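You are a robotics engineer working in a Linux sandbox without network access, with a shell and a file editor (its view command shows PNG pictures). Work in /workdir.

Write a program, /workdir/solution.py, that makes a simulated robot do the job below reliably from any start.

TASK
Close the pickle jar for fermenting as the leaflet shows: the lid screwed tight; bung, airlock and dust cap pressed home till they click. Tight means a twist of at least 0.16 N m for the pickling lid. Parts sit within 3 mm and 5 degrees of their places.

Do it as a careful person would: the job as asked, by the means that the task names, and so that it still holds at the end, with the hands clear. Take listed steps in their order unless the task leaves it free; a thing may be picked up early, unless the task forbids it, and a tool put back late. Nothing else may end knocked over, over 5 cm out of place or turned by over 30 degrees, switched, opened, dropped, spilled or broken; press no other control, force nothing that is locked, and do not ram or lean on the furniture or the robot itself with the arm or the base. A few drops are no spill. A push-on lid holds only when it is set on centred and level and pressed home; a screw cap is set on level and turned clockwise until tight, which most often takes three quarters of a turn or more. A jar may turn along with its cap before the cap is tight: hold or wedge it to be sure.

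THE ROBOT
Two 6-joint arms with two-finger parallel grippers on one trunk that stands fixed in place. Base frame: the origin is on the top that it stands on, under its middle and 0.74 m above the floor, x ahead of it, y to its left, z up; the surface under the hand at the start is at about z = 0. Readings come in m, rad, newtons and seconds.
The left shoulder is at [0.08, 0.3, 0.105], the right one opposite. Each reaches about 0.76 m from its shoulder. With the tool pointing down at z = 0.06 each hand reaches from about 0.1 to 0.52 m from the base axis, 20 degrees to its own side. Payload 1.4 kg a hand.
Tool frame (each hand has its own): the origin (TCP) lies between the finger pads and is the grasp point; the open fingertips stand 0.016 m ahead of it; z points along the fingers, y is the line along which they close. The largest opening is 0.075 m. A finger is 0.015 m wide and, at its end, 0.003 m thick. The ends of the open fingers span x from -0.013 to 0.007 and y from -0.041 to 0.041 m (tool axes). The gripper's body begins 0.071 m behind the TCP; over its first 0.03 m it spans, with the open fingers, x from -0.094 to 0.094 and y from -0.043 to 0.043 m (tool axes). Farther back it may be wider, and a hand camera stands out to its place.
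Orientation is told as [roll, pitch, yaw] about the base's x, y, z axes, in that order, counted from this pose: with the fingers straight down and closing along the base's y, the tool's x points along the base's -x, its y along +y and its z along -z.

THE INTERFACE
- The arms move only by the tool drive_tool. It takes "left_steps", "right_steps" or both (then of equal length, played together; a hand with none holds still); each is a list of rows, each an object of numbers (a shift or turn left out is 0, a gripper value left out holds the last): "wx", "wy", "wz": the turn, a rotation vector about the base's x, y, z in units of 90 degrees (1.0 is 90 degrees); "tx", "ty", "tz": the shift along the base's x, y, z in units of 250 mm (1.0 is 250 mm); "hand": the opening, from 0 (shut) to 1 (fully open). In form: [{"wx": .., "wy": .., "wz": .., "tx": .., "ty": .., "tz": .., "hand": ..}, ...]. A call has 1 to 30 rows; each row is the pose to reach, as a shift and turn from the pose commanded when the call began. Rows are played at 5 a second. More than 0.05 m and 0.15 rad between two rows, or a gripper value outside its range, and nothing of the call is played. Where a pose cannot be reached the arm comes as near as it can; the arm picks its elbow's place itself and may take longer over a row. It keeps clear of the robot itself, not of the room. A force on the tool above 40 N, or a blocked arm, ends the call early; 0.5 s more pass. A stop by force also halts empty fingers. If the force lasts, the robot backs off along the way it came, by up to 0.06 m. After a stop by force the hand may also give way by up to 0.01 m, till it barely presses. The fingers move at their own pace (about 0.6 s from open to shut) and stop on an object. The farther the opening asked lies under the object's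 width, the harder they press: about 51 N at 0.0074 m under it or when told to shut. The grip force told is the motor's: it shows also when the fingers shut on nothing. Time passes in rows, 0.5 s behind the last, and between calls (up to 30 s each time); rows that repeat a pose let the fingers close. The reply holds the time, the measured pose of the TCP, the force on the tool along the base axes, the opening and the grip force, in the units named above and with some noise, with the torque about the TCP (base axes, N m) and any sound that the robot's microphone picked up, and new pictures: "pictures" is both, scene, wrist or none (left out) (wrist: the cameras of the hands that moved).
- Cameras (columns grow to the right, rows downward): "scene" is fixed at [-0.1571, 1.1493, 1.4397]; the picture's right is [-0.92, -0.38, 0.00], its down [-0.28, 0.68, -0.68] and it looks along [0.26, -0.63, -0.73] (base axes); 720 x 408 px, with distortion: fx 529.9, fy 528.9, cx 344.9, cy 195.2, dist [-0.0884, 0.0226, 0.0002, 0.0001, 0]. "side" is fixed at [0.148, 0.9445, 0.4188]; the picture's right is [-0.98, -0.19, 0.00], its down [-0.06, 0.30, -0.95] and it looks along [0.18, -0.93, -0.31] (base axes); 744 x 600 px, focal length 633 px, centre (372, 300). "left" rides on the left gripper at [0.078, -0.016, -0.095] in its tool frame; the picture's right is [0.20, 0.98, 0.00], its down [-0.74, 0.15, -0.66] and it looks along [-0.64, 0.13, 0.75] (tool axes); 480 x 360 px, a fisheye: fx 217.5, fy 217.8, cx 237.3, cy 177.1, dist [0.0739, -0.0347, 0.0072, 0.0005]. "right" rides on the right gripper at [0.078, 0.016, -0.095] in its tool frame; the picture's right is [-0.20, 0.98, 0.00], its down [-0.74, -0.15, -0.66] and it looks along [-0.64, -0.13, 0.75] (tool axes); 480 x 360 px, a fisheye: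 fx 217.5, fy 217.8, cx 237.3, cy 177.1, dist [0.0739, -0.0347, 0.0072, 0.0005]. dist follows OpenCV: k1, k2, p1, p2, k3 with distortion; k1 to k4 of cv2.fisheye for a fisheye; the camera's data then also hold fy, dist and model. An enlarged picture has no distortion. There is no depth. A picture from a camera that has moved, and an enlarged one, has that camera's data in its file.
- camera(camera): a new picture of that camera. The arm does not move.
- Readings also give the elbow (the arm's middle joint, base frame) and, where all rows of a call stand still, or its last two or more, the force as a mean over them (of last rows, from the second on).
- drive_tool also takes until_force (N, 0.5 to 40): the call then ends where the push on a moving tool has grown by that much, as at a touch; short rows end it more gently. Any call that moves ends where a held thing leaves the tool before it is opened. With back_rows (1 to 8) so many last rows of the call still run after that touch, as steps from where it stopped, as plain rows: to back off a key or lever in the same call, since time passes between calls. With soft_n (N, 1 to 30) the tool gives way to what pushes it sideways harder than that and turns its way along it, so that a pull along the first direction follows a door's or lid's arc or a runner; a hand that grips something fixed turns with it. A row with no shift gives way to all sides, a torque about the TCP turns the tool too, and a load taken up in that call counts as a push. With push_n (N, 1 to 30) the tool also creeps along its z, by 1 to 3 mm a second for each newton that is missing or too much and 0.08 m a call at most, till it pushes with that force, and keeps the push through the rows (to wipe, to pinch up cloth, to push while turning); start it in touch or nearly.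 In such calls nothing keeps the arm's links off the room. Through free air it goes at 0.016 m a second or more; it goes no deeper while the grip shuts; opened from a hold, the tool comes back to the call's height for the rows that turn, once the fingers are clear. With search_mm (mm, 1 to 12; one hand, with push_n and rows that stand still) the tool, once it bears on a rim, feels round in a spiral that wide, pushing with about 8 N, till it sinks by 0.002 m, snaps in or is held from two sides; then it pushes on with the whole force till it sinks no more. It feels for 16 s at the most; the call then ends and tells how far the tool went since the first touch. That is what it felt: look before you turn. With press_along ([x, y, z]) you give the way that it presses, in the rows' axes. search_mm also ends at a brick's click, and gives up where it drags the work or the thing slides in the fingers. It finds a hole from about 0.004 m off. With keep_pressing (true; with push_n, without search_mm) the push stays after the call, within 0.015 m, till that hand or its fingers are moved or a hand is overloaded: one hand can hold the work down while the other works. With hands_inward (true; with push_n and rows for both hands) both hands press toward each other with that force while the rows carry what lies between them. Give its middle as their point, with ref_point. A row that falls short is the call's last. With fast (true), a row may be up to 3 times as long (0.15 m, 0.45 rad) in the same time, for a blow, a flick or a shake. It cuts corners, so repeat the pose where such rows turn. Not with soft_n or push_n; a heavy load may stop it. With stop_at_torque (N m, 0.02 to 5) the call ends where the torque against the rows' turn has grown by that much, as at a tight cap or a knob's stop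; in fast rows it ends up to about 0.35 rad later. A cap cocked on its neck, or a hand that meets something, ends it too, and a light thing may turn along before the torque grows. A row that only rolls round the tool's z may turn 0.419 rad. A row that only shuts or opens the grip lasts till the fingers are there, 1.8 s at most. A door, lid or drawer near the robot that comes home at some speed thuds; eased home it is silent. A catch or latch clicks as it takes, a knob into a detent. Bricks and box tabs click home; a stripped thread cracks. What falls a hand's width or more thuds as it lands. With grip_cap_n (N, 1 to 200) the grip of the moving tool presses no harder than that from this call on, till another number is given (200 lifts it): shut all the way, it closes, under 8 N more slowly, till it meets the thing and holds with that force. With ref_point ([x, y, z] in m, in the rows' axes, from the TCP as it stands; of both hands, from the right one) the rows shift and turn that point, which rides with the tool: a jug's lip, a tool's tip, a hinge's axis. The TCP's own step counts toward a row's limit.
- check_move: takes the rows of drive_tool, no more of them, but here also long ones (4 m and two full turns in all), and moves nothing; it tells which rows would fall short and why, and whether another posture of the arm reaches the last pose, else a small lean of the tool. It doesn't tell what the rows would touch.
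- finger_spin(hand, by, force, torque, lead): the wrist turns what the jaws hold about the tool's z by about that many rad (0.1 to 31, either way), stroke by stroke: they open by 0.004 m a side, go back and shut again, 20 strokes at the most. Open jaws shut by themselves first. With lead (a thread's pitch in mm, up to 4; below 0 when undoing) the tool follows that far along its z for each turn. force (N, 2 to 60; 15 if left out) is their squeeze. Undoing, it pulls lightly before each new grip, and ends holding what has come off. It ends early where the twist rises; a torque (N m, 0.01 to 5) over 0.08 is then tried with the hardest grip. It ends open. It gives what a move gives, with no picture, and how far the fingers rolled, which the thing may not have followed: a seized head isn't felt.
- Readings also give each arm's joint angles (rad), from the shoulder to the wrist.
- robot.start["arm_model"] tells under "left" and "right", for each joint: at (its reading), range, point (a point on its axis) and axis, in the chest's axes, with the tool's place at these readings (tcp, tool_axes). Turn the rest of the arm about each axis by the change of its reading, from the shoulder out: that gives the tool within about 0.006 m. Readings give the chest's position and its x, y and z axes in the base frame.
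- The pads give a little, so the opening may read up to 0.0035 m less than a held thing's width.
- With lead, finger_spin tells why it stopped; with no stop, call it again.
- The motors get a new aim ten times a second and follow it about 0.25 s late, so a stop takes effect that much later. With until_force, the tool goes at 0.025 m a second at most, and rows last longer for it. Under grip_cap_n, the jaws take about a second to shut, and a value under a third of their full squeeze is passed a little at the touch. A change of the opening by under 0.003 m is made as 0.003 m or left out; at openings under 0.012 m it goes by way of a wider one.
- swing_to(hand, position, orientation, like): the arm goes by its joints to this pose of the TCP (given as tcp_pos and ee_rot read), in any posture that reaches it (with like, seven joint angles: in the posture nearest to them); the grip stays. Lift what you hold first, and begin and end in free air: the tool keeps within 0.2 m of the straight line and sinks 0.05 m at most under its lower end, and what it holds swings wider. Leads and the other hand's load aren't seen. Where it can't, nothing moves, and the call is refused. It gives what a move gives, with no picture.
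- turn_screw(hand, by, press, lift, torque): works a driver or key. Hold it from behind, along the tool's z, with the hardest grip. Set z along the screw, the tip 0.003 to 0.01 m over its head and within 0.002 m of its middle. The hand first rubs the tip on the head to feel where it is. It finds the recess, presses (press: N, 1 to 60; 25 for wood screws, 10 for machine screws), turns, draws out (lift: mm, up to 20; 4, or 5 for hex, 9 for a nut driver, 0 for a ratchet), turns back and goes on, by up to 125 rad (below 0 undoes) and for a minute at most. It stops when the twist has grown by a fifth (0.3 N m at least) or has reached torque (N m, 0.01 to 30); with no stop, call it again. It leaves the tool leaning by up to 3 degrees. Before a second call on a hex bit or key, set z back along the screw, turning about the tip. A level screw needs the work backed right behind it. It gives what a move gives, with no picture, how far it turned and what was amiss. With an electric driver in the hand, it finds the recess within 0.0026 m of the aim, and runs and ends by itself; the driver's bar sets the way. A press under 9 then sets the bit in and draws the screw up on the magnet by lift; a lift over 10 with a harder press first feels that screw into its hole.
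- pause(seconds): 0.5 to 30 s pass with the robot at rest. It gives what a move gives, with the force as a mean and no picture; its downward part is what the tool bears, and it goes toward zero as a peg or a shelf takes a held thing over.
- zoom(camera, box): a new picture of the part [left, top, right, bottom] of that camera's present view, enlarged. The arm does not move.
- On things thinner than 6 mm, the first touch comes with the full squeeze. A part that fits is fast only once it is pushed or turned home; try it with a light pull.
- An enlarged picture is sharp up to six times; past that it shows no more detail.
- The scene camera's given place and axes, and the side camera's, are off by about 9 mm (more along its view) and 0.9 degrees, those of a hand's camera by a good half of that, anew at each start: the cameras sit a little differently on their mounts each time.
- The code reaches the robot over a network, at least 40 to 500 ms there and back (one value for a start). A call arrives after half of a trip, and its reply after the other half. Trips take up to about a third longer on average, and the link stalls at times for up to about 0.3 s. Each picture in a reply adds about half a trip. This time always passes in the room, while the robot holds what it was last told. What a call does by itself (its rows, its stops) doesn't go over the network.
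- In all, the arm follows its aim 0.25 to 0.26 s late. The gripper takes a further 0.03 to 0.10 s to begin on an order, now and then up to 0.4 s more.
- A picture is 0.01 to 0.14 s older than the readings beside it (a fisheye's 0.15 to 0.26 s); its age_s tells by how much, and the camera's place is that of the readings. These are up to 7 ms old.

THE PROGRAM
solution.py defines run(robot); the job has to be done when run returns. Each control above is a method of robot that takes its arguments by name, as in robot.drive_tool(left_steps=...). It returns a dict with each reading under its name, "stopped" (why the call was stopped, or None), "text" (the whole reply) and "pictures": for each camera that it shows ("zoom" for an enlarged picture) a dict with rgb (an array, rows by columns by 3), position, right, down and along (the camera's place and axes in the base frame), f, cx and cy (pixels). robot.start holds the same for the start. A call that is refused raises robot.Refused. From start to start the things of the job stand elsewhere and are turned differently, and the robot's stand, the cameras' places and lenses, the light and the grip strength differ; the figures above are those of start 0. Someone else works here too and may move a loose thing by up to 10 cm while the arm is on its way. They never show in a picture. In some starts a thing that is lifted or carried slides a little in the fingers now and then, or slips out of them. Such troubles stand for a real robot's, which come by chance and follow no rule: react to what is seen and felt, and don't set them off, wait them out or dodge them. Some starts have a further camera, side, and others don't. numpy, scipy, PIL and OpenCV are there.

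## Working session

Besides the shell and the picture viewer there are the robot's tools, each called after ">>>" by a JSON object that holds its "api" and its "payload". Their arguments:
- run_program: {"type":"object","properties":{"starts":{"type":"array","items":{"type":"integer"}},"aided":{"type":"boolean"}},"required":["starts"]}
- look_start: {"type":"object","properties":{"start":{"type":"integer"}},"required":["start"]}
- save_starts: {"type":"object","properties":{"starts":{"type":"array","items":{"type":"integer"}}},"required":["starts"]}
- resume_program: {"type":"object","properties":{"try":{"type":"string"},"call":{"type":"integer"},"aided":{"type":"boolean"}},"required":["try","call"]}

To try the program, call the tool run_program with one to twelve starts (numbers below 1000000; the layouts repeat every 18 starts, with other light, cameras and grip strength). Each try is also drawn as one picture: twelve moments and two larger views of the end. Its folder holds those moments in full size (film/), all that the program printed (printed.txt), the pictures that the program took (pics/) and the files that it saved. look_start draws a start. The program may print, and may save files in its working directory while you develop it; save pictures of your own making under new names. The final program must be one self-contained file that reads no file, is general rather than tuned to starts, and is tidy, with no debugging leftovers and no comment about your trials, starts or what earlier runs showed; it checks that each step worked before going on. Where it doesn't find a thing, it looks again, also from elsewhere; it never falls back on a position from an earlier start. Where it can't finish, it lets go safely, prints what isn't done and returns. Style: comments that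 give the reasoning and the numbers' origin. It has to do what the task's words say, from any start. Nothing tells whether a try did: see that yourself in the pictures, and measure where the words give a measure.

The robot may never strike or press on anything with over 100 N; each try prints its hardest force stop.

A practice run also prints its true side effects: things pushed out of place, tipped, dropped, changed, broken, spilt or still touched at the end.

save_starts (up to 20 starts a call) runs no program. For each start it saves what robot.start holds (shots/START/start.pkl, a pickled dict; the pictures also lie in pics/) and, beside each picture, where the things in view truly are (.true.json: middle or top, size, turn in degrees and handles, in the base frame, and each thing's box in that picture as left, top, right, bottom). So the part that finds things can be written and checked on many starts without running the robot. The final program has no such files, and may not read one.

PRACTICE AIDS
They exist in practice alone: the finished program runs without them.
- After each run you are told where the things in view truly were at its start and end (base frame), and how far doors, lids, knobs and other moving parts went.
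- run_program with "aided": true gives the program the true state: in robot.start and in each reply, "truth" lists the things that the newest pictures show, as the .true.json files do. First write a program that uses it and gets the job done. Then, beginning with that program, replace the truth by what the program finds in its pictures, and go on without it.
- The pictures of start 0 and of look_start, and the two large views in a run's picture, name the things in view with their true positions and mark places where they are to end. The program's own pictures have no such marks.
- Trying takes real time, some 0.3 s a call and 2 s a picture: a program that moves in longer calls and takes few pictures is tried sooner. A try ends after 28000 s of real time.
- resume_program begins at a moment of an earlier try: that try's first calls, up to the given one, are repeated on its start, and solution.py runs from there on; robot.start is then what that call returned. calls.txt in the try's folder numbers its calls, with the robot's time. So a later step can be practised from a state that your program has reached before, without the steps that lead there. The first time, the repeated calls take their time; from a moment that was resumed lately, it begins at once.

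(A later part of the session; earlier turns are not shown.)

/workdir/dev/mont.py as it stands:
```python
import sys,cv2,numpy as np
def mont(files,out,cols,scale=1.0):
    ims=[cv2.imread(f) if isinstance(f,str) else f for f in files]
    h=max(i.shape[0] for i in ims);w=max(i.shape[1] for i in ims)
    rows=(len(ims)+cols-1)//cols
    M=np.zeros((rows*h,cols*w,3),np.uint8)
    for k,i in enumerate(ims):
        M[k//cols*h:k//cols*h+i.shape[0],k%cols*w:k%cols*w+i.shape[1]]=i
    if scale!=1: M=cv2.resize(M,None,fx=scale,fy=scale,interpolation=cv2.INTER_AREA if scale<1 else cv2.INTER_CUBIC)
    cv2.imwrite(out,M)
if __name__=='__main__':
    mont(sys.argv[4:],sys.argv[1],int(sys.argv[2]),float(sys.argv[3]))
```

```bash
cd /workdir && cat src/i_job.py dev/h.py dev/L.sh
```

```text
# --------------------------------------------------------------------------------------
# The job
# --------------------------------------------------------------------------------------

STROKE = 40 * DEG       # the hand turns the lid from this far on one side to this far on the other
CLICKING = ("bung", "airlock", "cap")
GENTLY = {"step": 4 * MM, "until_force": 8}     # for moves that should touch nothing


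class Job:
    def __init__(self, robot):
        self.robot = robot
        self.arms = [Arm(robot, side) for side in HANDS]
        self.arms[0].other, self.arms[1].other = self.arms[::-1]
        self.table = Table(self.arms)

    @property
    def jar(self):
        return self.table.places["jar"]

    def park(self, arm):
        if np.linalg.norm(arm.tool.p - arm.rest.p) > 0.03 or angle_between(arm.tool.R[:, 0], arm.rest.R[:, 0]) > 0.3:
            arm.travel(arm.rest, self.table.obstacles())

    def survey(self):
        wanted = ("jar", *PARTS)
        for arm in self.arms:
            calibrated = arm.calibrate()
            self.table.take_in(arm, arm.lens, wanted)
            # Straight up first: the jar or the leaflet may be right beside the hand.
            bearing = arm.bearing(arm.tool.p)
            reach = min(np.linalg.norm((arm.tool.p - arm.kinematics.base)[:2]), 0.3)
            arm.reach(arm.stretched(bearing, reach, 0.225, 22 * DEG))
            if not (calibrated or arm.calibrate()):
                raise Failed(f"the {arm.side} camera doesn't make out its own fingers")
        self.table.find_leaflet()
        self.table.search(wanted)
        self.table.find_leaflet()
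        note('SURVEY', {n: err(n, p) for n, p in self.table.places.items()}, leaflet_err(self.table.leaflet))  #D

    # Taking a part from the table

    def look_again(self, arm, name, near):
        self.table.places.pop(name, None)
        self.table.take_in(arm, arm.glance(), [name])
        self.table.search([name], near * [1, 1, 0])

    def pick(self, arm, name, axes):
        """Closes in on a part, look by look, and lifts it. False if things have changed and need a new plan."""
        table, how = self.table, HANDLING[name]
        planned = table.places[name]
        ease = Planner(table, name).ease_on_table(arm, planned.p, axes)
        top = PARTS[name].height + 8 * MM       # with the pinch this high, the fingertips pass over it

        def over(height):
            return pinching(table.places[name].p + height * UP, axes)

        self.park(arm.other)
        hover = over(top + 0.05)
        arm.travel(hover, table.obstacles(), how.opening)
        table.take_in(arm, arm.glance())
        there = table.measure(arm, name, table.places[name], 25 * MM, 5 * DEG)
        if there and (apart(planned, table.places[name]) > 0.03
                      or Planner(table, name).ease_on_table(arm, table.places[name].p, axes) < min(0.4, ease - 0.15)):
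            return False
        for height in (top + 8 * MM, how.pinch + 4 * MM):
            there = there and not arm.reach(over(height), **GENTLY) \
                and table.measure(arm, name, table.places[name], 7 * MM, 3 * DEG)
        if there:
            arm.reach(over(how.pinch), within=1.2 * MM, step=3 * MM)
            there = self.close_on(arm, name, table.places[name])
        arm.reach(hover, step=12 * MM)
        if not there:
            self.look_again(arm, name, planned.p)
            return False
        del table.places[name]
        self.check_hold(arm)
        return True

    @staticmethod
    def close_on(arm, name, place, squeeze=None):
        how = HANDLING[name]
        arm.grip(0, squeeze or how.squeeze)
        if abs(arm.opening + 1.5 * MM - how.width) > 4 * MM:        # the pads give about 1.5 mm
            arm.grip(how.opening)
            return False
        arm.part, arm.held = PARTS[name], arm.tool.inverse() @ place
        return True

    @staticmethod
    def let_go(arm, by=8 * MM):
        arm.grip(arm.opening + by)
        arm.part = None

    def check_hold(self, arm, view=None, screens=()):
        """Measures how the part sits in the fingers now; it may have slid."""
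        if arm.opening < HANDLING[arm.part.name].width - 7 * MM:
            raise Dropped(f"the {arm.part.name} slipped out of the fingers")
        own = view is None  #D
        view = view or arm.look(arm.part.outline(arm.held).reshape(-1, 3), 14 * MM)
        guess, screens = arm.mount.inverse() @ arm.held, [arm.screens()[0], *screens]
        fit = find(view, arm.part, guess, screens, 4 * MM, 3 * DEG)
        if fit.support < 0.65:
            far = find(view, arm.part, guess, screens, 16 * MM, 12 * DEG)
            fit = far if far.support > fit.support + 0.08 else fit
        arm.held = arm.mount @ fit.pose
        note('held', arm.part.name, 'sup', fit.support, fit.count, 'wob', fit.wobble / DEG, 'moved', (fit.pose.out(arm.part.middle) - guess.out(arm.part.middle)) @ arm.mount.R.T / MM, angle_between(fit.pose.axis, guess.axis) / DEG, 'pinch', (np.hypot(*arm.held.local(PINCH)[:2]) / MM).round(1), arm.held.local(PINCH)[2] / MM, tr(arm.part.name)); Dev.item = (arm.part, fit.pose, screens)  #D
        if own: show(view, [Dev.item], arm.part.name + '_held', arm=arm)  #D

    @staticmethod
    def holding(arm, foot, heading=None):
        """The tool's pose that has the held part upright with its foot here."""
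        axes = rot_between((arm.tool @ arm.held).axis, UP) @ arm.tool.R
        if heading is not None:
            axes = rot_z(heading - heading_of(axes)) @ axes
        return Pose(foot - axes @ arm.held.p, axes)

    def set_down(self, arm, point):
        name = arm.part.name
        lean = lean_of(self.holding(arm, point).R) / DEG
        heading = heading_of(Planner(self.table, name).stance(arm, lean, point)[1])
        arm.travel(self.holding(arm, point + 0.04 * UP, heading), self.table.obstacles())
        self.check_hold(arm)
        arm.reach(self.holding(arm, point + 10 * MM * UP), **GENTLY)
        arm.reach(self.holding(arm, point - 10 * MM * UP), step=2 * MM, until_force=5)
        self.table.places[name] = stood_up(arm.tool @ arm.held, np.zeros(3))
        self.let_go(arm, 18 * MM)
        arm.rise(PARTS[name].height - HANDLING[name].pinch + 0.05)

    # Fitting a part to the jar

    def on_jar(self, arm, but=()):
        """The fitted parts as screens."""
        jar = arm.camera.inverse() @ self.jar
        hidden = ("disc", "weight", "bell") if "lid" in self.table.fitted else ()
        return [(PARTS[name], jar @ pose) for name, pose in self.table.fitted.items() if name not in (*but, *hidden)]

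    def compare(self, arm, within=5 * MM, tilt=2 * DEG, also=None):
        """One picture of the jar and the held part, so that the arm's errors cancel between them.

        `also` is a part that is loose on the jar, as (model, pose). Returns the picture.
        """
        fitted = self.table.fitted
        marks = [name for name in ("lid", "bung") if name in fitted]        # these sit on the jar's axis
        model = Group([(PARTS[name], fitted[name]) for name in marks], 0.18 * UP) if marks else JAR
        points = self.jar.out(MM * np.array(box((-33, 33), (-33, 33), (149, 191) if marks else (60, 163))))
        part, place = also or (arm.part, arm.tool @ arm.held)
        view = arm.look(arm.tool.local(np.vstack([points, *part.outline(place)])), within + 4 * MM)
        if arm.part:
            self.check_hold(arm, view, self.on_jar(arm))
        screens = arm.screens() + self.on_jar(arm, marks) + [(part, arm.camera.inverse() @ place)] * bool(also)
        guess = arm.camera.inverse() @ self.jar
        fit = find(view, model, guess, screens, within, tilt, 1e-4 if marks else tilt)
        if fit.support < SEEN:
            fit = max(fit, find(view, model, guess, screens, 35 * MM, 6 * DEG, 1e-4 if marks else tilt), key=lambda f: f.support)
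        show(view, [(model, fit.pose, screens)] + [Dev.item] * bool(arm.part), part.name + '_jar', arm=arm)  #D
        note('jar sup', fit.support, fit.count, 'wob', fit.wobble / DEG, 'moved', arm.camera.R @ (fit.pose.out(model.middle) - guess.out(model.middle)) / MM, 'axis', (arm.camera @ fit.pose).axis[:2] / DEG, 'err', err('jar', self.jar), 'off', arm.offsets / DEG)  #D
        if fit.support < 0.8 * SEEN:
            raise Failed("the jar can't be made out")
        arm.level(fit, 0.0)
        self.table.places["jar"] = stood_up(arm.camera @ fit.pose, model.middle)
        if arm.part: h = arm.tool @ arm.held; note('   REL', (h.out(arm.part.middle) - self.jar.p) / MM, 'foot', (h.p - self.jar.p) / MM, 'axis', h.axis[:2] / DEG, tr(arm.part.name))  #D
        return view

    def carry_to_jar(self, arm):
        how = HANDLING[arm.part.name]
        arm.travel(self.holding(arm, self.jar.p * [1, 1, 0] + how.arrival * UP, arm.bearing(self.jar.p)), self.table.obstacles())
        self.compare(arm, 22 * MM, 5 * DEG)

    def insert(self, arm):
        """Centres the held part by sight and lowers it till it rests. If it meets a rim, it is centred anew."""
        name, how = arm.part.name, HANDLING[arm.part.name]
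        centre = self.table.fitted["disc"].p * [1, 1, 0] if name == "weight" else np.zeros(3)      # on the disc's stem

        def over(height):
            return self.holding(arm, self.jar.out(centre) + height * UP, arm.bearing(self.jar.p))

        def miss(height):
            return (arm.tool @ arm.held).p - self.jar.out(centre) - height * UP

        for _ in range(4):
            for above in MM * np.array([10, 5, 4, 3, 3]):
                arm.reach(over(how.entry + above), within=0.8 * MM if above < 4.5 * MM else np.inf, step=4 * MM)
                self.compare(arm)
                if above < 6 * MM and np.linalg.norm(miss(0)[:2]) < 1.0 * MM:
                    break
            keep(self, name + '_over')  #D
            for height in [how.rest + 8 * MM] * int(how.entry - how.rest > 30 * MM) + [how.rest - 2 * MM * (name != "bell")]:
                stopped = arm.line(arm.aim.shifted(-miss(height) * [0.5, 0.5, 1]), step=2 * MM, until_force=5)
                self.compare(arm)
                if stopped:
                    break
            if miss(how.rest)[2] < 3.5 * MM:
                return
            note('JAM')  #D
            arm.rise(6 * MM - miss(how.entry)[2])
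        raise Failed(f"the {name} doesn't go in")

    def press(self, arm):
        """Pushes straight down, harder and harder, till the part clicks. Push fits take up to 24 N."""
        touching, arm.heard = arm.aim, ""
        for force in (6, 11, 15, 19, 22, 25, 28, 31):
            if arm.push(-force * UP, 0) or "snap" in arm.heard:
                break
        arm.push(-force * UP, 0)
        arm.line(touching.shifted(-2 * MM * UP), step=5 * MM, settle=4)
        arm.push(-2 * UP, 0)
        self.compare(arm)
        return "snap" in arm.heard

    def screw(self, arm, lid):
        """Turns the lid clockwise, stroke by stroke, till it stops the hand twice. The tray holds the square jar."""
        how, part = HANDLING["lid"], PARTS["lid"]
        bearing, lean = arm.bearing(self.jar.p), np.clip(lean_of(arm.tool.R), 30 * DEG, 44 * DEG)

        def sweep(to, step):
            now = heading_of(rot_z(-bearing) @ arm.tool.R)
            return [arm.reading_for(pinching(lid.p + how.pinch * UP, tool_axes(bearing + twist, lean)))
                    for twist in np.linspace(now, to, 2 + int(abs(to - now) / step))[1:]]

        stops = 0
        for _ in range(12):
            arm.drive(sweep(STROKE, 6 * DEG))
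            view = arm.look(part.outline(arm.tool.inverse() @ lid).reshape(-1, 3), 10 * MM)
            fit = find(view, part, arm.camera.inverse() @ lid, arm.screens(), 8 * MM, 3 * DEG)
            lid = stood_up(arm.camera @ fit.pose, how.pinch * UP)
            note('STROKE sup', fit.support, (lid.p - self.jar.p) / MM, (arm.camera @ fit.pose).axis[:2] / DEG, tr('lid', 'jar')); show(view, [(part, fit.pose, arm.screens())], 'stroke', arm=arm)  #D
            arm.line(sweep(STROKE, 6 * DEG)[-1])
            if fit.support < 0.8 * SEEN or not self.close_on(arm, "lid", lid, 25):
                raise Failed("the lid is no longer on the jar's neck")
            # The thread runs at 0.05 N m, so 0.35 more is well over the 0.16 asked for.
            stopped = arm.drive(sweep(-STROKE, 5 * DEG), stop_at_torque=0.35)
            self.let_go(arm, 16 * MM)
            stops = stops + 1 if stopped and "torque" in stopped else 0
            if stops == 2:
                return
        raise Failed("the lid doesn't get tight")

    def inspect(self, arm, name):
        """Looks from above whether a part that was let go is in its place, and notes it if so."""
        how, part = HANDLING[name], PARTS[name]
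        arm.rise(self.jar.p[2] + how.arrival + how.pinch - arm.tool.out(PINCH)[2])
        seat = ORIGIN.shifted(how.seat * UP)
        view = self.compare(arm, 8 * MM, also=(part, self.jar @ seat))
        screens = arm.screens() + self.on_jar(arm, ["airlock"] * (name == "bell"))
        fit = find(view, part, arm.camera.inverse() @ self.jar @ seat, screens, 5 * MM, 3 * DEG)
        seen = self.jar.inverse() @ arm.camera @ fit.pose
        note('INSPECT', name, 'sup', fit.support, fit.count, seen.p / MM, seen.axis[:2] / DEG, tr(name)); show(view, [(part, fit.pose, screens)], name + '_done', arm=arm)  #D
        self.table.fitted[name] = seat.shifted(seen.p * [1, 1, 0]) if name in ("disc", "weight", "ring") else seat

    def fit(self, name):
        for _ in range(8):
            arm, axes, point = Planner(self.table, name).choose()
            try:
                if not self.pick(arm, name, axes):
                    continue
                if point is not None:
                    self.set_down(arm, point)
                    continue
                self.carry_to_jar(arm)
                self.insert(arm)
                if name in CLICKING and not self.press(arm):
                    note('NO CLICK')  #D
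                place = arm.tool @ arm.held
                self.let_go(arm, 7 * MM if name == "weight" else 14 * MM)
                if name == "lid":
                    self.screw(arm, stood_up(place, PARTS[name].middle))
                self.inspect(arm, name)
                keep(self, name + '_done')  #D
                return
            except Dropped:
                note('DROPPED', name)  #D
                arm.part = None
                self.look_again(arm, name, arm.tool.p)
        raise Failed(f"the {name} couldn't be brought to the jar")


def run(robot):
    robot = Proxy(robot)  #D
    job = Job(robot)
    try:
        job.survey()
        keep(job, 'survey')  #D
        for name in PARTS:
            job.fit(name)
    except Failed as failure:
        print(failure)
    for arm in job.arms:
        job.park(arm)
# practice harness: logs calls, saves overlays
import sys,pickle,os,time,glob,json
sys.path.insert(0,'/workdir/dev')
for f_ in sorted(glob.glob('/workdir/src/*.py')): exec(compile(open(f_).read(),f_,'exec'))
from mont import mont
np.set_printoptions(precision=1,suppress=True,linewidth=250)
NAMES={'pressing disc':'disc','stoneware weight':'weight','day ring':'ring','airlock bell':'bell','pickling lid':'lid','rubber bung':'bung','airlock':'airlock','dust cap':'cap','airlock block':'block','pickle jar':'jar','pickling leaflet':'leaflet','canning jar':'can'}
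def truth(r): return {NAMES.get(t['name'],t['name']):t for t in r.get('truth') or []}
class Dev: item=None;calls=0;T={};fresh={};pic=None;n=0;log=None;t=0
def note(*a):
    if Dev.log is None: return
    print(f'[{Dev.calls}]',*[round(float(x),2) if isinstance(x,(float,np.floating)) else x for x in a],file=Dev.log,flush=True)
def tr(*names):
    o=[]
    for n in names:
        if n in Dev.fresh:
            t=Dev.fresh[n];c=np.array(t['centre'])-(np.r_[Dev.T['jar']['centre'][:2],0] if 'jar' in Dev.T and n!='jar' else 0)
            o.append(f"<{n} {np.round(c*1e3).astype(int)} tilt {t['tilt']} yaw {t['yaw']}>")
    return ' '.join(o)
def overlay(v,items,up=1,text=''):
    im=cv2.resize(v.rgb[:,:,::-1].astype('u1'),None,fx=up,fy=up,interpolation=cv2.INTER_CUBIC)
    for model,pose,screens in items:
        e,px,n=drawn(v,model,pose,screens)
        if len(px)==0: continue
        off,cl=edge_offsets(v,e,px,n,2.0)
        for p,o,c in zip(px,off,cl):
            cv2.circle(im,tuple(int(x) for x in np.round(((p+.5)*up-.5)*16)),14,(0,255,0) if abs(o)<1 and c>.3 else (0,0,255),-1,cv2.LINE_AA,4)
    if v.size[0]==480: im=im[::-1,::-1].copy()
    cv2.putText(im,text,(3,16),0,.55,(0,0,0),3);cv2.putText(im,text,(3,16),0,.55,(255,255,255),1)
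    return im
def show(v,items,tag,arm=None,**kw):
    if arm: kw.update(mount=(arm.mount.p,arm.mount.R),opening=arm.opening,side=arm.side,q=arm.q-arm.offsets,offsets=arm.offsets)
    if Dev.log is None: return
    os.makedirs('o',exist_ok=True);name=f'o/{Dev.calls:03d}_{tag}'
    cv2.imwrite(name+'.jpg',overlay(v,items,text=f'{Dev.calls} {tag}'),[1,92])
    pickle.dump(dict(pic=Dev.pic,table=v.table,T=dict(Dev.T),fresh=Dev.fresh,poses=[(getattr(m,'name',''),p.p,p.R) for m,p,_ in items],**kw),open(name+'.pkl','wb'))
class Proxy:
    def __init__(s,robot):
        s.r=robot;s.start=robot.start;s.Refused=robot.Refused;Dev.T.update(truth(robot.start));Dev.log=open('log.txt','w')
    def __getattr__(s,name):
        def call(**kw):
            r=getattr(s.r,name)(**kw);Dev.calls+=1;Dev.t=r.get('t',Dev.t)
            if r.get('pictures'):
                Dev.fresh=truth(r);Dev.T.update(Dev.fresh);Dev.pic=list(r['pictures'].values())[0]
            if name in('drive_tool',):
                h='left' if 'left_steps' in kw else 'right';rows=kw[h+'_steps'];l=rows[-1]
                ex={k:v for k,v in r.items() if k not in('stopped','text','truth','pictures','t') and not k.startswith(('left_','right_','chest')) and 'joints allow' not in k}
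                ex.update({k:v for k,v in r.items() if k.startswith(h) and k[len(h)+1:] not in('tcp_pos','ee_rot','force','moment','opening','grip_force','joint angles','elbow','mean force') and 'joints allow' not in k})
                f=lambda x,n=1:np.array2string(np.round(np.array(x,float),n),precision=n,separator=',').replace(' ','')
                note(f"   t={r['t']:.0f} {h[0]} {len(rows)}r",f([l[k]*250 for k in('tx','ty','tz')]),f([l[k]*90 for k in('wx','wy','wz')]),{k:v for k,v in kw.items() if 'steps' not in k} or '','->',f(np.array(r[h+'_tcp_pos'])*1e3),'F',f(r[h+'_force']),'M',f(r[h+'_moment'],2),'o',round(r[h+'_opening']*1e3,1),r[h+'_grip_force'],(r['stopped'] or '')[:90],{k:str(v)[:100] for k,v in ex.items() if not k.startswith('stopped')} or '')
                if len(kw)>1 or r['stopped']: print(Dev.calls,r['text'],file=open('texts.txt','a'))
            return r
        return call
def true_obstacles(skip=()):
    o=[]
    for n,t in Dev.T.items():
        c=np.array(t['centre'])
        if n in skip: continue
        if n=='leaflet':
            h=np.radians(t['yaw']+90);o.append(Leaflet(c[:2]-.0965*np.array([np.cos(h),np.sin(h)]),h))
        elif n=='jar': o+=[Post(c,.042,.165),Post(c,.015,.135,(.031,.031)),Post(c,0,.04,(.059,.059)),Post(c,0,.012,(.013,.082))]
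        else: o.append(Post(c,t['size'][0]/2*(1.4 if n=='block' else 1),t['foot_top_z'][1]))
    return o
def keep(job,tag):
    P_(open(f'state_{Dev.calls}_{tag}.pkl','wb')).dump(dict(job=job,T=Dev.T,calls=Dev.calls));note('STATE',tag)
class P_(pickle.Pickler):
    def persistent_id(s,o):
        if isinstance(o,Proxy): return '@robot'
        if isinstance(o,list) and o and isinstance(o[0],tuple) and isinstance(o[0][0],View): return '@looks'
        return o.__name__ if isinstance(o,type) and globals().get(o.__name__) is o else None
class U_(pickle.Unpickler):
    def persistent_load(s,n): return Dev.robot if n=='@robot' else [] if n=='@looks' else globals()[n]
def restore(robot,path):
    Dev.robot=robot;st=U_(open(glob.glob('/workdir/runs/'+path)[0],'rb')).load();Dev.T.update(st['T']);Dev.calls=st['calls'];return st['job']
def leaflet_err(L):
    if 'leaflet' not in Dev.T or not L: return L and L.frame.p
    t=Dev.T['leaflet'];h=np.radians(t['yaw']+90);c=np.array(t['centre'][:2])-.0965*np.array([np.cos(h),np.sin(h)])
    return np.round((L.frame.p[:2]-c)*1e3),round((rotvec_of(L.frame.R)[2]-h)/DEG)
def err(n,pose):
    if n not in Dev.T: return np.round(pose.p*1e3,1)
    return np.round((pose.p-np.r_[Dev.T[n]['centre'][:2],0])*1e3,1)
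#!/bin/bash
# L.sh run from to [grep -v pattern]
awk -v a=$2 -v b=$3 '{n=substr($1,2)+0; if(n>=a&&n<=b)print}' runs/$1/log.txt | sed 's/array//g; s/  */ /g; s/\[ /[/g; s/\. /.0 /g' | grep -Ev "${4:-zzzz}" | cut -c1-${W:-200}
```

```bash
cd /workdir && ls runs/013_start0 runs/013_start6 runs/013_start9 && ls runs/013_start6/o | grep jpg | tr '\n' ' ' && W=260 dev/L.sh 013_start6 28 75 'lag'
```

```text
runs/013_start0:
calls.txt
film
film.png
log.txt
o
pics
printed.txt
solution.py
state_105_lid_over.pkl
state_15_survey.pkl
state_42_disc_over.pkl
state_49_disc_done.pkl
state_72_weight_over.pkl
state_79_weight_done.pkl
texts.txt

runs/013_start6:
calls.txt
film
film.png
log.txt
o
pics
printed.txt
solution.py
state_108_weight_over.pkl
state_115_weight_done.pkl
state_133_lid_over.pkl
state_28_survey.pkl
state_61_disc_over.pkl
state_68_disc_done.pkl
texts.txt

runs/013_start9:
calls.txt
film
film.png
log.txt
o
pics
printed.txt
solution.py
state_112_lid_over.pkl
state_15_survey.pkl
state_38_disc_over.pkl
state_45_disc_done.pkl
state_76_weight_over.pkl
state_83_weight_done.pkl
texts.txt
001_mount.jpg 002_disc.jpg 003_weight.jpg 004_lid.jpg 006_mount.jpg 007_jar.jpg 008_bung.jpg 009_cap.jpg 013_jar.jpg 014_airlock.jpg 015_bell.jpg 028_ring.jpg 032_disc.jpg 034_disc.jpg 036_disc.jpg 040_disc_held.jpg 042_disc_jar.jpg 044_disc_jar.jpg 046_disc_jar.jpg 051_disc_jar.jpg 056_disc_jar.jpg 061_disc_jar.jpg 063_disc_jar.jpg 065_disc_jar.jpg 068_disc_done.jpg 068_disc_jar.jpg 072_weight.jpg 074_weight.jpg 076_weight.jpg 080_weight_held.jpg 082_weight_held.jpg 090_weight.jpg 092_weight.jpg 094_weight.jpg 099_weight_held.jpg 101_weight_jar.jpg 103_weight_jar.jpg 105_weight_jar.jpg 108_weight_jar.jpg 110_weight_jar.jpg 112_weight_jar.jpg 115_weight_done.jpg 115_weight_jar.jpg 118_lid.jpg 120_lid.jpg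 122_lid.jpg 127_lid_held.jpg 129_lid_jar.jpg 131_lid_jar.jpg 133_lid_jar.jpg 135_lid_jar.jpg 138_stroke.jpg 144_stroke.jpg 150_stroke.jpg 156_stroke.jpg 162_stroke.jpg 168_stroke.jpg 174_stroke.jpg 180_lid_jar.jpg [28] measure ring sup 0.83 252 wob 0.25 moved [1.7 -0.8 -2.1] axis [1.0 0.3] err [7.7 2.1 0.0 ] off [-0.0 0.2 -0.4 0.6 2.6 0.6] 
[28] update airlock 0.95 0.4 was [7.7 -1.1 -6.0 ] now [4.4 2.2 0.0 ]
[28] leaflet 0.58 [0.6 0.2 0.0 ]
[28] SURVEY {'disc': ([-0.2, -14.5, 4.9]), 'weight': ([-0.2, 3.3, 0.0 ]), 'lid': ([2.9, 0.4, 0.0 ]), 'bung': ([1.3, 1.2, 0.0 ]), 'cap': ([-6.4, 2.0 , 0.0 ]), 'block': ([-0.1, 1.2, 0.0 ]), 'jar': ([1.9, 2.6, -0.5]), 'airlock': ([4.4, 2.2, 0.0 ]), 'bell': ([0.7,
[28] STATE survey
[28] PLAN disc 1.08 right 44 twist 40.0 direct 1.08 via None
[28] travel 0 [np.float64(0.106), np.float64(0.081)]
[29] t=39 l 15r [63.4,401.8,-35.5] [1.,8.,95.2] -> [268.9,440.,190.3] F [1.1,0.,1.3] M [-0.01,0.04,0.01] o 75.0 0.0 
[29] travel 0 [np.float64(0.106), np.float64(0.054)]
[30] t=42 r 13r [239.,276.,-112.9] [7.6,-21.3,75.1] -> [596.8,-104.6,114.8] F [2.8,0.,0.4] M [-0.01,0.02,0.01] o 37.9 0.1 
[32] measure disc sup 0.92 169 wob 0.15 moved [-9.3 19.7 -4.6] axis [1.8 -1.6] err [-4.8 0.0 -0.4] off [0.0 -0.2 0.0 2.1 -0.4 -3.4] 
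[33] t=46 r 14r [-6.6,16.9,-47.2] [1.5,1.9,-2.1] {'until_force': 8} -> [589.7,-89.2,65.3] F [1.7,1.,-0.1] M [0.,-0.02,-0.03] o 37.9 0.0 
[34] measure disc sup 0.88 168 wob 0.1 moved [-0.9 2.0 -0.0 ] axis [-0.1 -0.2] err [-6.1 1.3 -0.5] off [0.0 -0.2 0.1 2.2 -0.3 -3.4] 
[35] t=49 r 8r [-1.,1.8,-25.] [0.2,-0.1,0.] {'until_force': 8} -> [589.5,-87.1,42.4] F [2.1,-0.3,0.7] M [-0.01,0.03,0.01] o 37.9 0.2 
[36] measure disc sup 0.92 168 wob 0.08 moved [0.0 0.0 -0.1] axis [-0.0 -0.1] err [-6.2 1.1 -0.4] off [0.0 -0.2 0.1 2.3 -0.2 -3.5] 
[37] t=51 r 3r [0.,-0.,-4.1] [0.,-0.,0.] -> [588.5,-86.4,37.8] F [-3.5,-0.9,-0.5] M [0.01,-0.02,0.] o 37.9 0.0 
[38] t=52 r 3r [0.,0.,0.] [0.,0.,0.] {'grip_cap_n': 200} -> [589.3,-86.5,36.4] F [1.,-0.1,-0.9] M [0.,-0.04,0.] o 12.7 53.0 
[39] t=54 r 8r [6.4,-15.8,76.2] [-0.1,-0.,0.] -> [594.7,-103.8,113.9] F [-2.3,-1.1,-0.5] M [-0.02,-0.02,0.02] o 12.7 52.9 
[40] held disc sup 0.83 149 wob 0.08 moved [-0.9 -1.1 -0.6] 0.38 pinch 0.8 25.17 <disc [197 19 98] tilt 0 yaw -69.0>
[40] travel 12 [np.float64(0.061), np.float64(0.016)]
[41] t=58 r 10r [-191.9,-11.5,107.8] [1.8,0.7,-32.6] -> [403.7,-114.3,223.1] F [0.6,1.3,-0.8] M [-0.01,-0.03,0.01] o 12.7 53.7 
[42] held disc sup 0.73 149 wob 0.17 moved [0.1 0.1 -0.2] 0.08 pinch 0.9 25.08 <disc [7 5 206] tilt 1 yaw -102.0>
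[42] jar sup 0.5 142 wob 0.15 moved [7.1 -1.9 -5.7] axis [3.9 2.9] err [1.9 2.6 -0.5] off [0.0 -0.2 0.1 2.3 -0.2 -3.5]
[42] REL [-10.4 -1.5 210.2] foot [-9.3 -0.7 190.3] axis [-3.1 -2.5] <disc [7 5 206] tilt 1 yaw -102.0>
[43] t=60 r 6r [12.2,1.4,-15.2] [-2.4,3.1,1.4] -> [415.5,-113.2,207.3] F [-0.2,-0.1,-0.9] M [0.01,-0.01,0.] o 12.7 53.0 
[44] held disc sup 0.75 149 wob 0.13 moved [0.0 -0.0 0.] 0.02 pinch 1.0 25.09 <disc [18 6 190] tilt 4 yaw -100.0>
[44] jar sup 0.49 98 wob 0.12 moved [-6.8 -2.0 1.4] axis [2.6 0.3] err [26.0 8.1 4.7] off [0.0 -0.5 0.2 -1.5 1.0 -1.4]
[44] REL [6.1 1.1 192.2] foot [6.6 1.2 172.2] axis [-1.6 -0.4] <disc [18 6 190] tilt 4 yaw -100.0>
[45] t=62 r 3r [-5.2,-1.9,-3.3] [-0.1,1.4,0.5] -> [410.9,-114.9,203.] F [1.,0.7,0.6] M [-0.01,-0.03,-0.02] o 12.7 53.0 
[46] held disc sup 0.77 149 wob 0.13 moved [-0.0 0.0 0.] 0.01 pinch 0.9 25.11 <disc [13 5 186] tilt 5 yaw -100.0>
[46] jar sup 0.49 89 wob 0.18 moved [-3.1 -3.1 -2.1] axis [-6.2 -0.6] err [25.3 5.6 7.5] off [-0.0 -0.8 0.9 -3.2 1.9 -1.2]
[46] REL [6.8 3.0 189.4] foot [6.2 2.9 169.4] axis [1.9 0.2] <disc [13 5 186] tilt 5 yaw -100.0>
[47] t=64 r 3r [-5.8,-3.5,-3.2] [0.3,-2.2,-0.4] -> [405.9,-116.6,201.8] F [1.4,0.4,2.] M [0.02,-0.02,0.03] o 12.7 52.9 
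[48] t=66 r 2r [-1.3,-1.1,-1.6] [0.,0.,0.] -> [405.6,-117.2,201.4] F [0.1,0.8,1.8] M [0.,-0.02,0.] o 12.7 52.9 
[49] t=66 r 2r [-1.,-0.6,-1.3] [0.,0.,0.] -> [404.9,-117.9,200.9] F [-0.2,0.7,2.2] M [0.06,-0.08,0.01] o 12.7 53.1 
[50] t=68 r 2r [-0.6,-0.2,-0.9] [0.,0.,0.] -> [405.7,-117.8,200.9] F [1.9,1.3,2.6] M [0.02,-0.08,0.01] o 12.7 53.0 
[51] held disc sup 0.81 149 wob 0.13 moved [-0.0 0.0 -0.] 0.01 pinch 0.9 25.09 <disc [9 2 184] tilt 2 yaw -100.0>
[51] jar sup 0.48 84 wob 0.17 moved [0.3 -0.3 0.2] axis [-3.2 -0.3] err [12.4 2.1 0.7] off [0.0 -0.5 0.6 -1.1 0.8 -1.3]
[51] REL [3.0 0.6 187.6] foot [3.0 0.9 167.6] axis [0.0 -0.8] <disc [9 2 184] tilt 2 yaw -100.0>
[52] t=69 r 2r [1.5,1.4,2.8] [0.1,-1.3,0.1] -> [404.9,-117.1,201.] F [0.9,0.1,2.1] M [0.08,-0.06,-0.02] o 12.7 52.8 
[53] t=70 r 2r [-1.5,-1.1,-1.7] [0.,0.,0.] -> [404.5,-116.9,200.6] F [0.8,0.4,2.2] M [0.08,0.,-0.02] o 12.7 52.9 
[54] t=72 r 2r [-1.2,-1.2,-1.4] [0.,0.,0.] -> [404.2,-117.5,200.2] F [1.,0.9,2.7] M [0.1,-0.03,0.] o 12.7 52.5 
[55] t=72 r 2r [-1.,-0.8,-1.1] [0.,0.,0.] -> [404.2,-117.9,199.9] F [0.3,-0.2,2.7] M [0.07,-0.04,-0.01] o 12.7 53.3 
[56] held disc sup 0.8 149 wob 0.12 moved [0.0 -0.0 0.] 0.03 pinch 0.9 25.14 <disc [8 1 183] tilt 1 yaw -100.0>
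[56] jar sup 0.5 83 wob 0.14 moved [-2.8 -0.5 0.6] axis [-0.4 0.9] err [7.2 1.3 -2.0 ] off [0.0 -0.3 0.3 0.2 0.3 -1.0 ]
[56] REL [5.4 0.8 186.3] foot [5.9 1.3 166.3] axis [-1.2 -1.5] <disc [8 1 183] tilt 1 yaw -100.0>
[57] t=74 r 3r [0.6,3.,4.9] [-0.4,-0.2,0.5] -> [401.4,-117.8,200.8] F [0.2,0.1,-0.8] M [-0.02,-0.05,0.01] o 12.7 52.9 
[58] t=76 r 2r [-1.1,-0.6,-1.1] [0.,0.,0.] -> [401.3,-118.1,200.6] F [1.2,-0.3,2.4] M [0.04,-0.02,-0.02] o 12.7 53.3 
[59] t=77 r 2r [-1.1,-0.4,-1.] [0.,0.,0.] -> [400.9,-117.9,200.4] F [0.3,0.7,1.5] M [0.04,-0.02,0.] o 12.7 52.8 
[60] t=78 r 2r [-0.8,-0.5,-0.8] [0.,0.,0.] -> [399.4,-119.7,199.] F [-0.1,0.8,-0.2] M [0.,-0.03,-0.04] o 12.7 52.9 
[61] held disc sup 0.78 149 wob 0.13 moved [0.0 0.0 -0.] 0.05 pinch 0.9 25.11 <disc [3 -1 182] tilt 2 yaw -100.0>
[61] jar sup 0.55 78 wob 0.17 moved [-0.8 0.1 0.1] axis [-0.1 0.1] err [4.0 2.1 -1.1] off [0.0 -0.3 0.3 0.2 0.2 -0.6]
[61] REL [0.6 -1.3 184.9] foot [0.8 -1.1 164.9] axis [-0.6 -0.5] <disc [3 -1 182] tilt 2 yaw -100.0>
[61] STATE disc_over
[62] t=83 r 20r [-0.4,0.6,-36.9] [0.,0.,0.] {'until_force': 5} -> [396.1,-119.5,159.3] F [0.5,-0.6,1.] M [0.02,0.05,-0.01] o 12.7 52.9 
[63] held disc sup 0.84 149 wob 0.13 moved [-0.1 -0.0 0.1] 0.08 pinch 0.9 25.12 <disc [0 -1 142] tilt 3 yaw -100.0>
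[63] jar sup 0.66 183 wob 0.07 moved [-2.5 0.1 3.0 ] axis [-1.2 -2.1] err [3.2 2.3 -0.9] off [0.0 -0.3 0.2 0.2 0.2 -0.6]
[63] REL [-0.1 -1.2 142.4] foot [-0.4 -1.6 122.4] axis [0.9 1.1] <disc [0 -1 142] tilt 3 yaw -100.0>
[64] t=85 r 4r [0.2,0.8,-4.4] [0.,0.,0.] {'until_force': 5} -> [398.,-117.5,157.8] F [0.1,-0.3,2.7] M [0.08,-0.02,-0.01] o 12.7 53.3 
[65] held disc sup 0.85 149 wob 0.14 moved [-0.0 0.0 -0.] 0.01 pinch 0.9 25.12 <disc [3 1 141] tilt 2 yaw -100.0>
[65] jar sup 0.64 179 wob 0.07 moved [-0.1 0.1 -0.1] axis [-0.4 -0.9] err [-2.0 -1.5 -1.1] off [0.0 -0.1 0.1 1.4 0.7 -1.1]
[65] REL [2.7 0.7 141.1] foot [2.6 0.3 121.1] axis [0.3 1.1] <disc [3 1 141] tilt 2 yaw -100.0>
[66] t=87 r 3r [0.,0.,0.] [0.,0.,0.] {'grip_cap_n': 200} -> [396.9,-117.6,155.6] F [1.,0.2,0.1] M [0.01,0.,0.01] o 26.8 0.0 
[67] t=90 r 8r [0.4,1.1,66.1] [0.3,-0.4,0.3] -> [396.9,-116.6,220.8] F [-0.9,-0.7,-0.6] M [-0.01,0.01,0.01] o 26.8 0.0 
[68] jar sup 0.71 170 wob 0.12 moved [0.8 0.8 0.5] axis [-0.7 -0.4] err [-2.6 -2.4 -1.7] off [0.0 -0.0 -0.0 1.8 0.8 -1.3]
[68] INSPECT disc sup 0.92 169 [2.9 0.6 119.8] [0.1 -0.3] <disc [2 0 140] tilt 0 yaw -100.0>
[68] STATE disc_done
[68] PLAN weight 0.55 left 20 twist 0.0 direct -1.78 via [150.0 100.0 0.]
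[68] travel 5 [np.float64(0.034), np.float64(0.081)]
[69] t=94 r 14r [-122.6,-328.4,-30.2] [2.5,28.8,-62.2] -> [273.7,-446.2,190.8] F [0.9,-0.3,-0.3] M [0.02,-0.02,0.02] o 26.8 0.0 
[69] travel 0 [np.float64(0.081), np.float64(0.053)]
[70] t=97 l 11r [197.7,-168.8,-92.7] [1.4,-4.9,-38.3] -> [467.1,268.,98.7] F [0.2,0.3,-0.2] M [-0.01,0.04,0.01] o 65.0 0.0 
[71] update weight 0.94 0.19 was [-0.2 3.3 0.0 ] now [-0.9 9.0 0.0 ]
[72] measure weight sup 0.92 231 wob 0.21 moved [1.3 0.2 -2.5] axis [0.3 -0.6] err [1.1 7.1 -1.3] off [-0.0 0.1 -0.5 0.5 2.2 0.7] 
[73] t=101 l 13r [0.7,5.1,-44.5] [0.4,0.2,0.] {'until_force': 8} -> [467.7,274.3,52.3] F [-0.3,0.3,-1.] M [-0.03,-0.02,0.03] o 65.0 0.1 
[74] measure weight sup 0.88 224 wob 0.12 moved [-0.1 0.4 0.2] axis [0.0 -0.1] err [1.0 7.1 -0.7] off [-0.0 0.0 -0.5 0.6 2.1 0.7] 
[75] t=103 l 6r [-0.2,0.3,-19.8] [0.1,0.,-0.] {'until_force': 8} -> [467.5,273.6,32.9] F [0.4,-0.6,0.2] M [-0.03,0.,-0.03] o 65.0 0.0 
```

View /workdir/start0/pics/000_side.png

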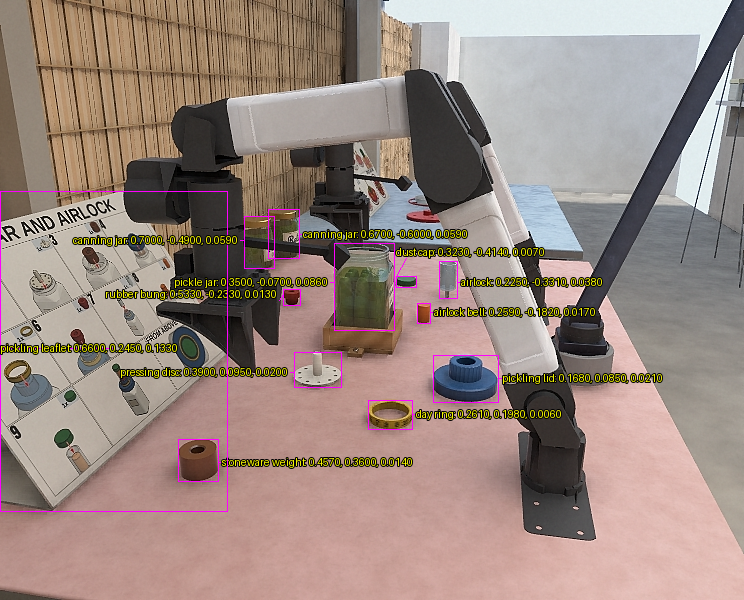

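```bash
cd /workdir && python dev/mont.py pics/m.jpg 3 0.8 runs/013_start6/o/04[246]_disc_jar.jpg runs/013_start6/o/05[16]_disc_jar.jpg runs/013_start6/o/063_disc_jar.jpg; ls pics | head -80
```

```text
m.jpg
```

View /workdir/pics/m.jpg

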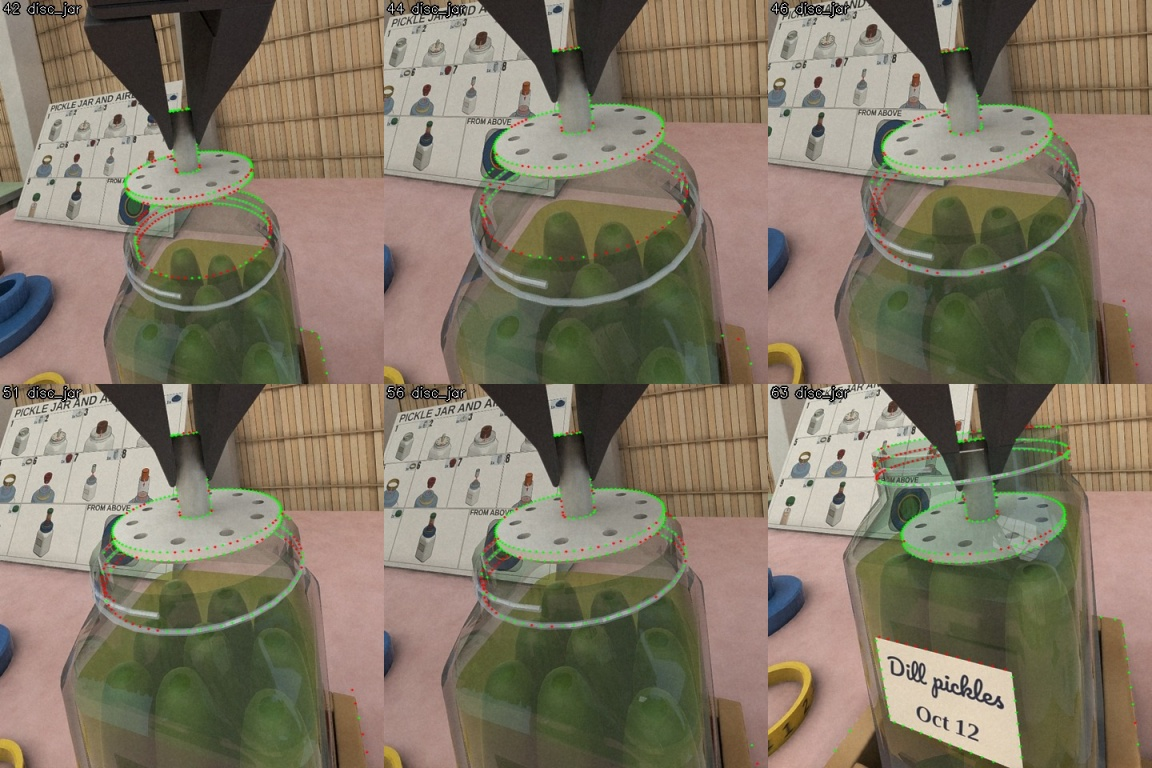

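```bash
cd /workdir && cat dev/x.py | head -40; cat dev/j1.py; cat dev/base.py; python - <<'E'
import pickle,cv2,numpy as np
ims=[]
for f in ['runs/013_start6/o/046_disc_jar.pkl','runs/013_start0/o/0%s'%sorted([x for x in __import__('os').listdir('runs/013_start0/o') if 'disc_jar.pkl' in x])[0][1:]]:
    d=pickle.load(open(f,'rb'));print(f,d['pic']['rgb'].shape,d.keys());ims.append(d['pic']['rgb'][::-1,::-1,::-1])
cv2.imwrite('pics/m.jpg',cv2.resize(np.hstack(ims),None,fx=1.6,fy=1.6,interpolation=cv2.INTER_CUBIC),[1,92])
E
```

```text
exec(open('/workdir/dev/h.py').read())
PINCH=np.array([.001,0,.011])
#        pinch height, seat, width
G=dict(disc=(23,120,14),weight=(15,125,42),lid=(29,149,48),ring=(9.5,167,58),bung=(23,177,33),airlock=(36,183,36),bell=(31,236,24),cap=(9.5,250,44))
JAR=Jar()
def stance(a,xy,zs,lean,gap,offs=range(-100,101,10)):
    b=np.arctan2(*(xy-a.kinematics.base[:2])[::-1]);res=(-9,0)
    for off in offs:
        R=tool_axes(b+off*DEG,lean);qs=[a.kinematics.joints(Pose(np.r_[xy,z]-R@PINCH,R)) for z in zs]
        sp=min(a.spare(q) for q in qs)
        if sp<0: continue
        cl=min(gap(q) for q in qs)
        res=max(res,(min(sp/.12,cl/.02,1.3)-abs(off)*2e-3,b+off*DEG))
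    return res
class X:
    def __init__(s,robot):
        s.robot=robot;s.arms=[Arm(robot,h) for h in HANDS];s.arms[0].other,s.arms[1].other=s.arms[::-1]
        for a in s.arms: a.calibrate()
        for a in s.arms: s.park(a)
    def park(s,a):
        if np.linalg.norm(a.read.p-a.rest.p)>.01: a.travel(a.rest,true_obstacles())
    def plan(s,n,want=30):
        g,z,w=G[n];c=np.array(Dev.T[n]['centre'][:2]);J=np.array(Dev.T['jar']['centre'][:2]);R=[]
        for i,a in enumerate(s.arms):
            g1=a.clearance(true_obstacles([n]),min(w+24,75)*MM,-.03,True);g2=a.clearance(true_obstacles([*G,'jar']),w*MM,0,True)
            for lean in range(15,56 if n=='airlock' else 41,5):
                p=stance(a,c,[g*MM,PARTS[n].height+.05],lean*DEG,g1);q=stance(a,J,[(g+z)*MM,(g+max(z,150)+40)*MM],lean*DEG,g2,range(-30,31,10))
                R.append((min(p[0],q[0])-abs(lean-want)*.01,i,lean*DEG,p[1],q[1]))
        note('plan',n,np.round(max(R),2));assert max(R)[0]>0;return max(R)[1:]
    def sight(s,a,model,place,view,within,tilt,tag,extra=(),spin=1e-4):
        """an upright thing: levels the arm, returns its pose"""
        cam=a.tool@a.mount;scr=a.screens()+list(extra);g=cam.inverse()@place
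        F=find(view,model,g,scr,within,tilt,spin)
        z=(cam@F.pose).p[2];a.level(a.mount@F.pose,0 if z<.05 else z)
        new=a.tool@a.mount@F.pose
        note(tag,'sup',F.support,F.count,'moved',(F.pose.out(model.middle)-g.out(model.middle))/MM,angle_between(F.pose.axis,g.axis)/DEG,'at',new.p/MM,'axis',new.axis[:2]/DEG,'off',np.round(a.offsets/DEG,1))
        s.items.append((model,F.pose,scr));return new.turned(rot_between(new.axis,UP),new.out(model.middle))
    def inhand(s,a,view,within=5*MM,tilt=5*DEG):
        g=a.mount.inverse()@a.held;scr=a.screens()[:1];F=find(view,a.part,g,scr,within,tilt);a.held=a.mount@F.pose
        note('held',a.part.name,'sup',F.support,F.count,'moved',(F.pose.out(a.part.middle)-g.out(a.part.middle))/MM,rotvec_of(rot_between(a.mount.R@g.axis,a.held.axis))/DEG,'axis',(a.tool@a.held).axis[:2]/DEG,tr(a.part.name))
exec(open('dev/lib0.py').read());exec(open('dev/bundle.py').read())
import glob
def box(x,y,z): return list(itertools.product(x,y,z))
class J:
    middle=np.array([0,0,.12])
    def __init__(s,P):
        Rh,z0,pitch,lx,lw,la,lb,tw,th,Rr,top,tb=P
        turn=np.linspace(-80,510,130)*DEG;out=np.c_[np.cos(turn),np.sin(turn),0*turn]
        s.helix=Edges(MM*(Rh*out+np.outer(z0+pitch*turn/2/np.pi,UP)),np.cross(UP,out),out,LINE,'thread')
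        turn=np.linspace(0,360,60,endpoint=False)*DEG;out=np.c_[np.cos(turn),np.sin(turn),0*turn]
        s.rim=Edges(MM*(Rr*out+top*UP),np.cross(UP,out),out,CREASE,'glass')
        s.label=Solid('label',box((-lx,-lx+.01),(-lw,lw),(la,lb)),4*MM)
        s.tray=Solid('wood',box((-tw,tw),(-tw,tw),(tb,th)),6*MM)
        s.body=Solid('',box((-47,47),(-47,47),(43,165)))
    def edges(s,eye):
        t=s.tray.edges(eye);L=[s.helix,s.rim[s.rim.outward@eye<0],t[~s.body.hides(t.points,eye)]]
        if eye[0]<-.06: L.append(s.label.edges(eye))
        return Edges.joined(L)
P=np.array([41.8,151,5.2,46.3,28,60,96,60,39,41.8,163,0.])
D=[]
for f in sorted(glob.glob('runs/005_*/jar?_fish.pkl'))[1:]:
    d=pickle.load(open(f,'rb'));v=View(d['pic']);v.table=table_of(v)
    g=v.told.inverse()@Pose([*d['T']['jar']['centre'][:2],0],np.eye(3))
    sc,p=slide(v,J(P),g,within=.025);F=fit_edges(v,J(P),g,shift=.02,tilt=5*DEG,spin=5*DEG,start=p,reach=8);print(f,sc,F.support)
    D.append([v,F.pose,()])
    d=pickle.load(open(f.replace('fish','zoom'),'rb'));z=View(d['pic']);z.table=v.table
    D.append([z,fit_edges(z,J(P),z.told.inverse()@v.told@F.pose,spin=2*DEG,reach=8).pose,()])
for s_,c in ((0,(.35,-.07)),(7,(.3,-.07))):
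  for cam in ('side','scene'):
    try:q=pickle.load(open(f'runs/003_start{s_}/{cam}_pickle_jar.pkl','rb'))
    except Exception: continue
    if not isinstance(q,dict) or 'rgb' not in q: q=q[0]
    v=View(q);v.table=table_of(v);g=v.told.inverse()@Pose([*c,0],np.eye(3))
    sc,p=slide(v,J(P),g,within=.04,depths=(1,));F=fit_edges(v,J(P),g,shift=.02,tilt=1*DEG,spin=1*DEG,start=p,reach=8);print(cam,sc,F.support)
    if F.support>.25:D.append([v,F.pose,()])
P=bundle(J,P,D,(8,8,6,6,5,4,4,3,3,2,2,2),[1,3,1,.01,3,5,5,2,3,1,.01,.01])
mont([overlay(v,[(J(P),p,())]) for v,p,_ in D[-3:]],'dev/m1.png',3,.7)
import numpy as np, cv2, pickle, time, os, sys
np.set_printoptions(precision=4,suppress=True,linewidth=200)
class A:
    def __init__(s,robot,h):
        s.robot=robot;s.h=h;s.read(robot.start);s.cp,s.cR=s.p.copy(),s.R.copy()
    def read(s,r):
        s.r=r;h=s.h
        s.p=np.array(r[h+'_tcp_pos']);s.R=Rot.from_euler('xyz',r[h+'_ee_rot']).as_matrix()@R0
        s.F=np.array(r[h+'_force']);s.M=np.array(r[h+'_moment']);s.q=np.delete(r[h+'_joint angles'],2);s.open=r[h+'_opening']
    def rows(s,p,R=None,hand=None,step=.04,rstep=.13,hold=0,n=None):
        R=s.cR if R is None else R
        d=np.array(p)-s.cp;w=Rot.from_matrix(R@s.cR.T).as_rotvec()
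        n=n or max(1,int(np.ceil(max(np.linalg.norm(d)/step,np.linalg.norm(w)/rstep))))
        out=[]
        for k in list(range(1,n+1))+[n]*hold:
            row=dict(zip(('tx','ty','tz','wx','wy','wz'),map(float,np.r_[d*k/n/.25,w*k/n/(np.pi/2)])))
            if hand is not None: row['hand']=hand
            out.append(row)
        return out
    def go(s,p,R=None,hand=None,step=.04,rstep=.13,hold=0,n=None,tag='',**kw):
        R=s.cR if R is None else R
        r=s.robot.drive_tool(**{s.h+'_steps':s.rows(p,R,hand,step,rstep,hold,n)},**kw)
        s.cp,s.cR=np.array(p,float),R;s.read(r)
        print(tag,f"t={r['t']:.1f}",'cmd',s.cp,'err mm',np.round((s.p-s.cp)*1e3,1),'deg',np.round(np.degrees(Rot.from_matrix(s.R@s.cR.T).as_rotvec()),1),'F',s.F,'M',s.M,'open',s.open,r[s.h+'_grip_force'],r['stopped'] or '')
        return r
def zoom(robot,cam,box,name,extra=None):
    r=robot.zoom(camera=cam,box=[float(b) for b in box]);q=r['pictures']['zoom']
    pickle.dump((q,extra),open(name+'.pkl','wb'));cv2.imwrite(name+'.png',q['rgb'][:,:,::-1]);return r
runs/013_start6/o/046_disc_jar.pkl (480, 480, 3) dict_keys(['pic', 'table', 'T', 'fresh', 'poses', 'mount', 'opening', 'side', 'q', 'offsets'])
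runs/013_start0/o/038_disc_jar.pkl (480, 480, 3) dict_keys(['pic', 'table', 'T', 'fresh', 'poses', 'mount', 'opening', 'side', 'q', 'offsets'])
```

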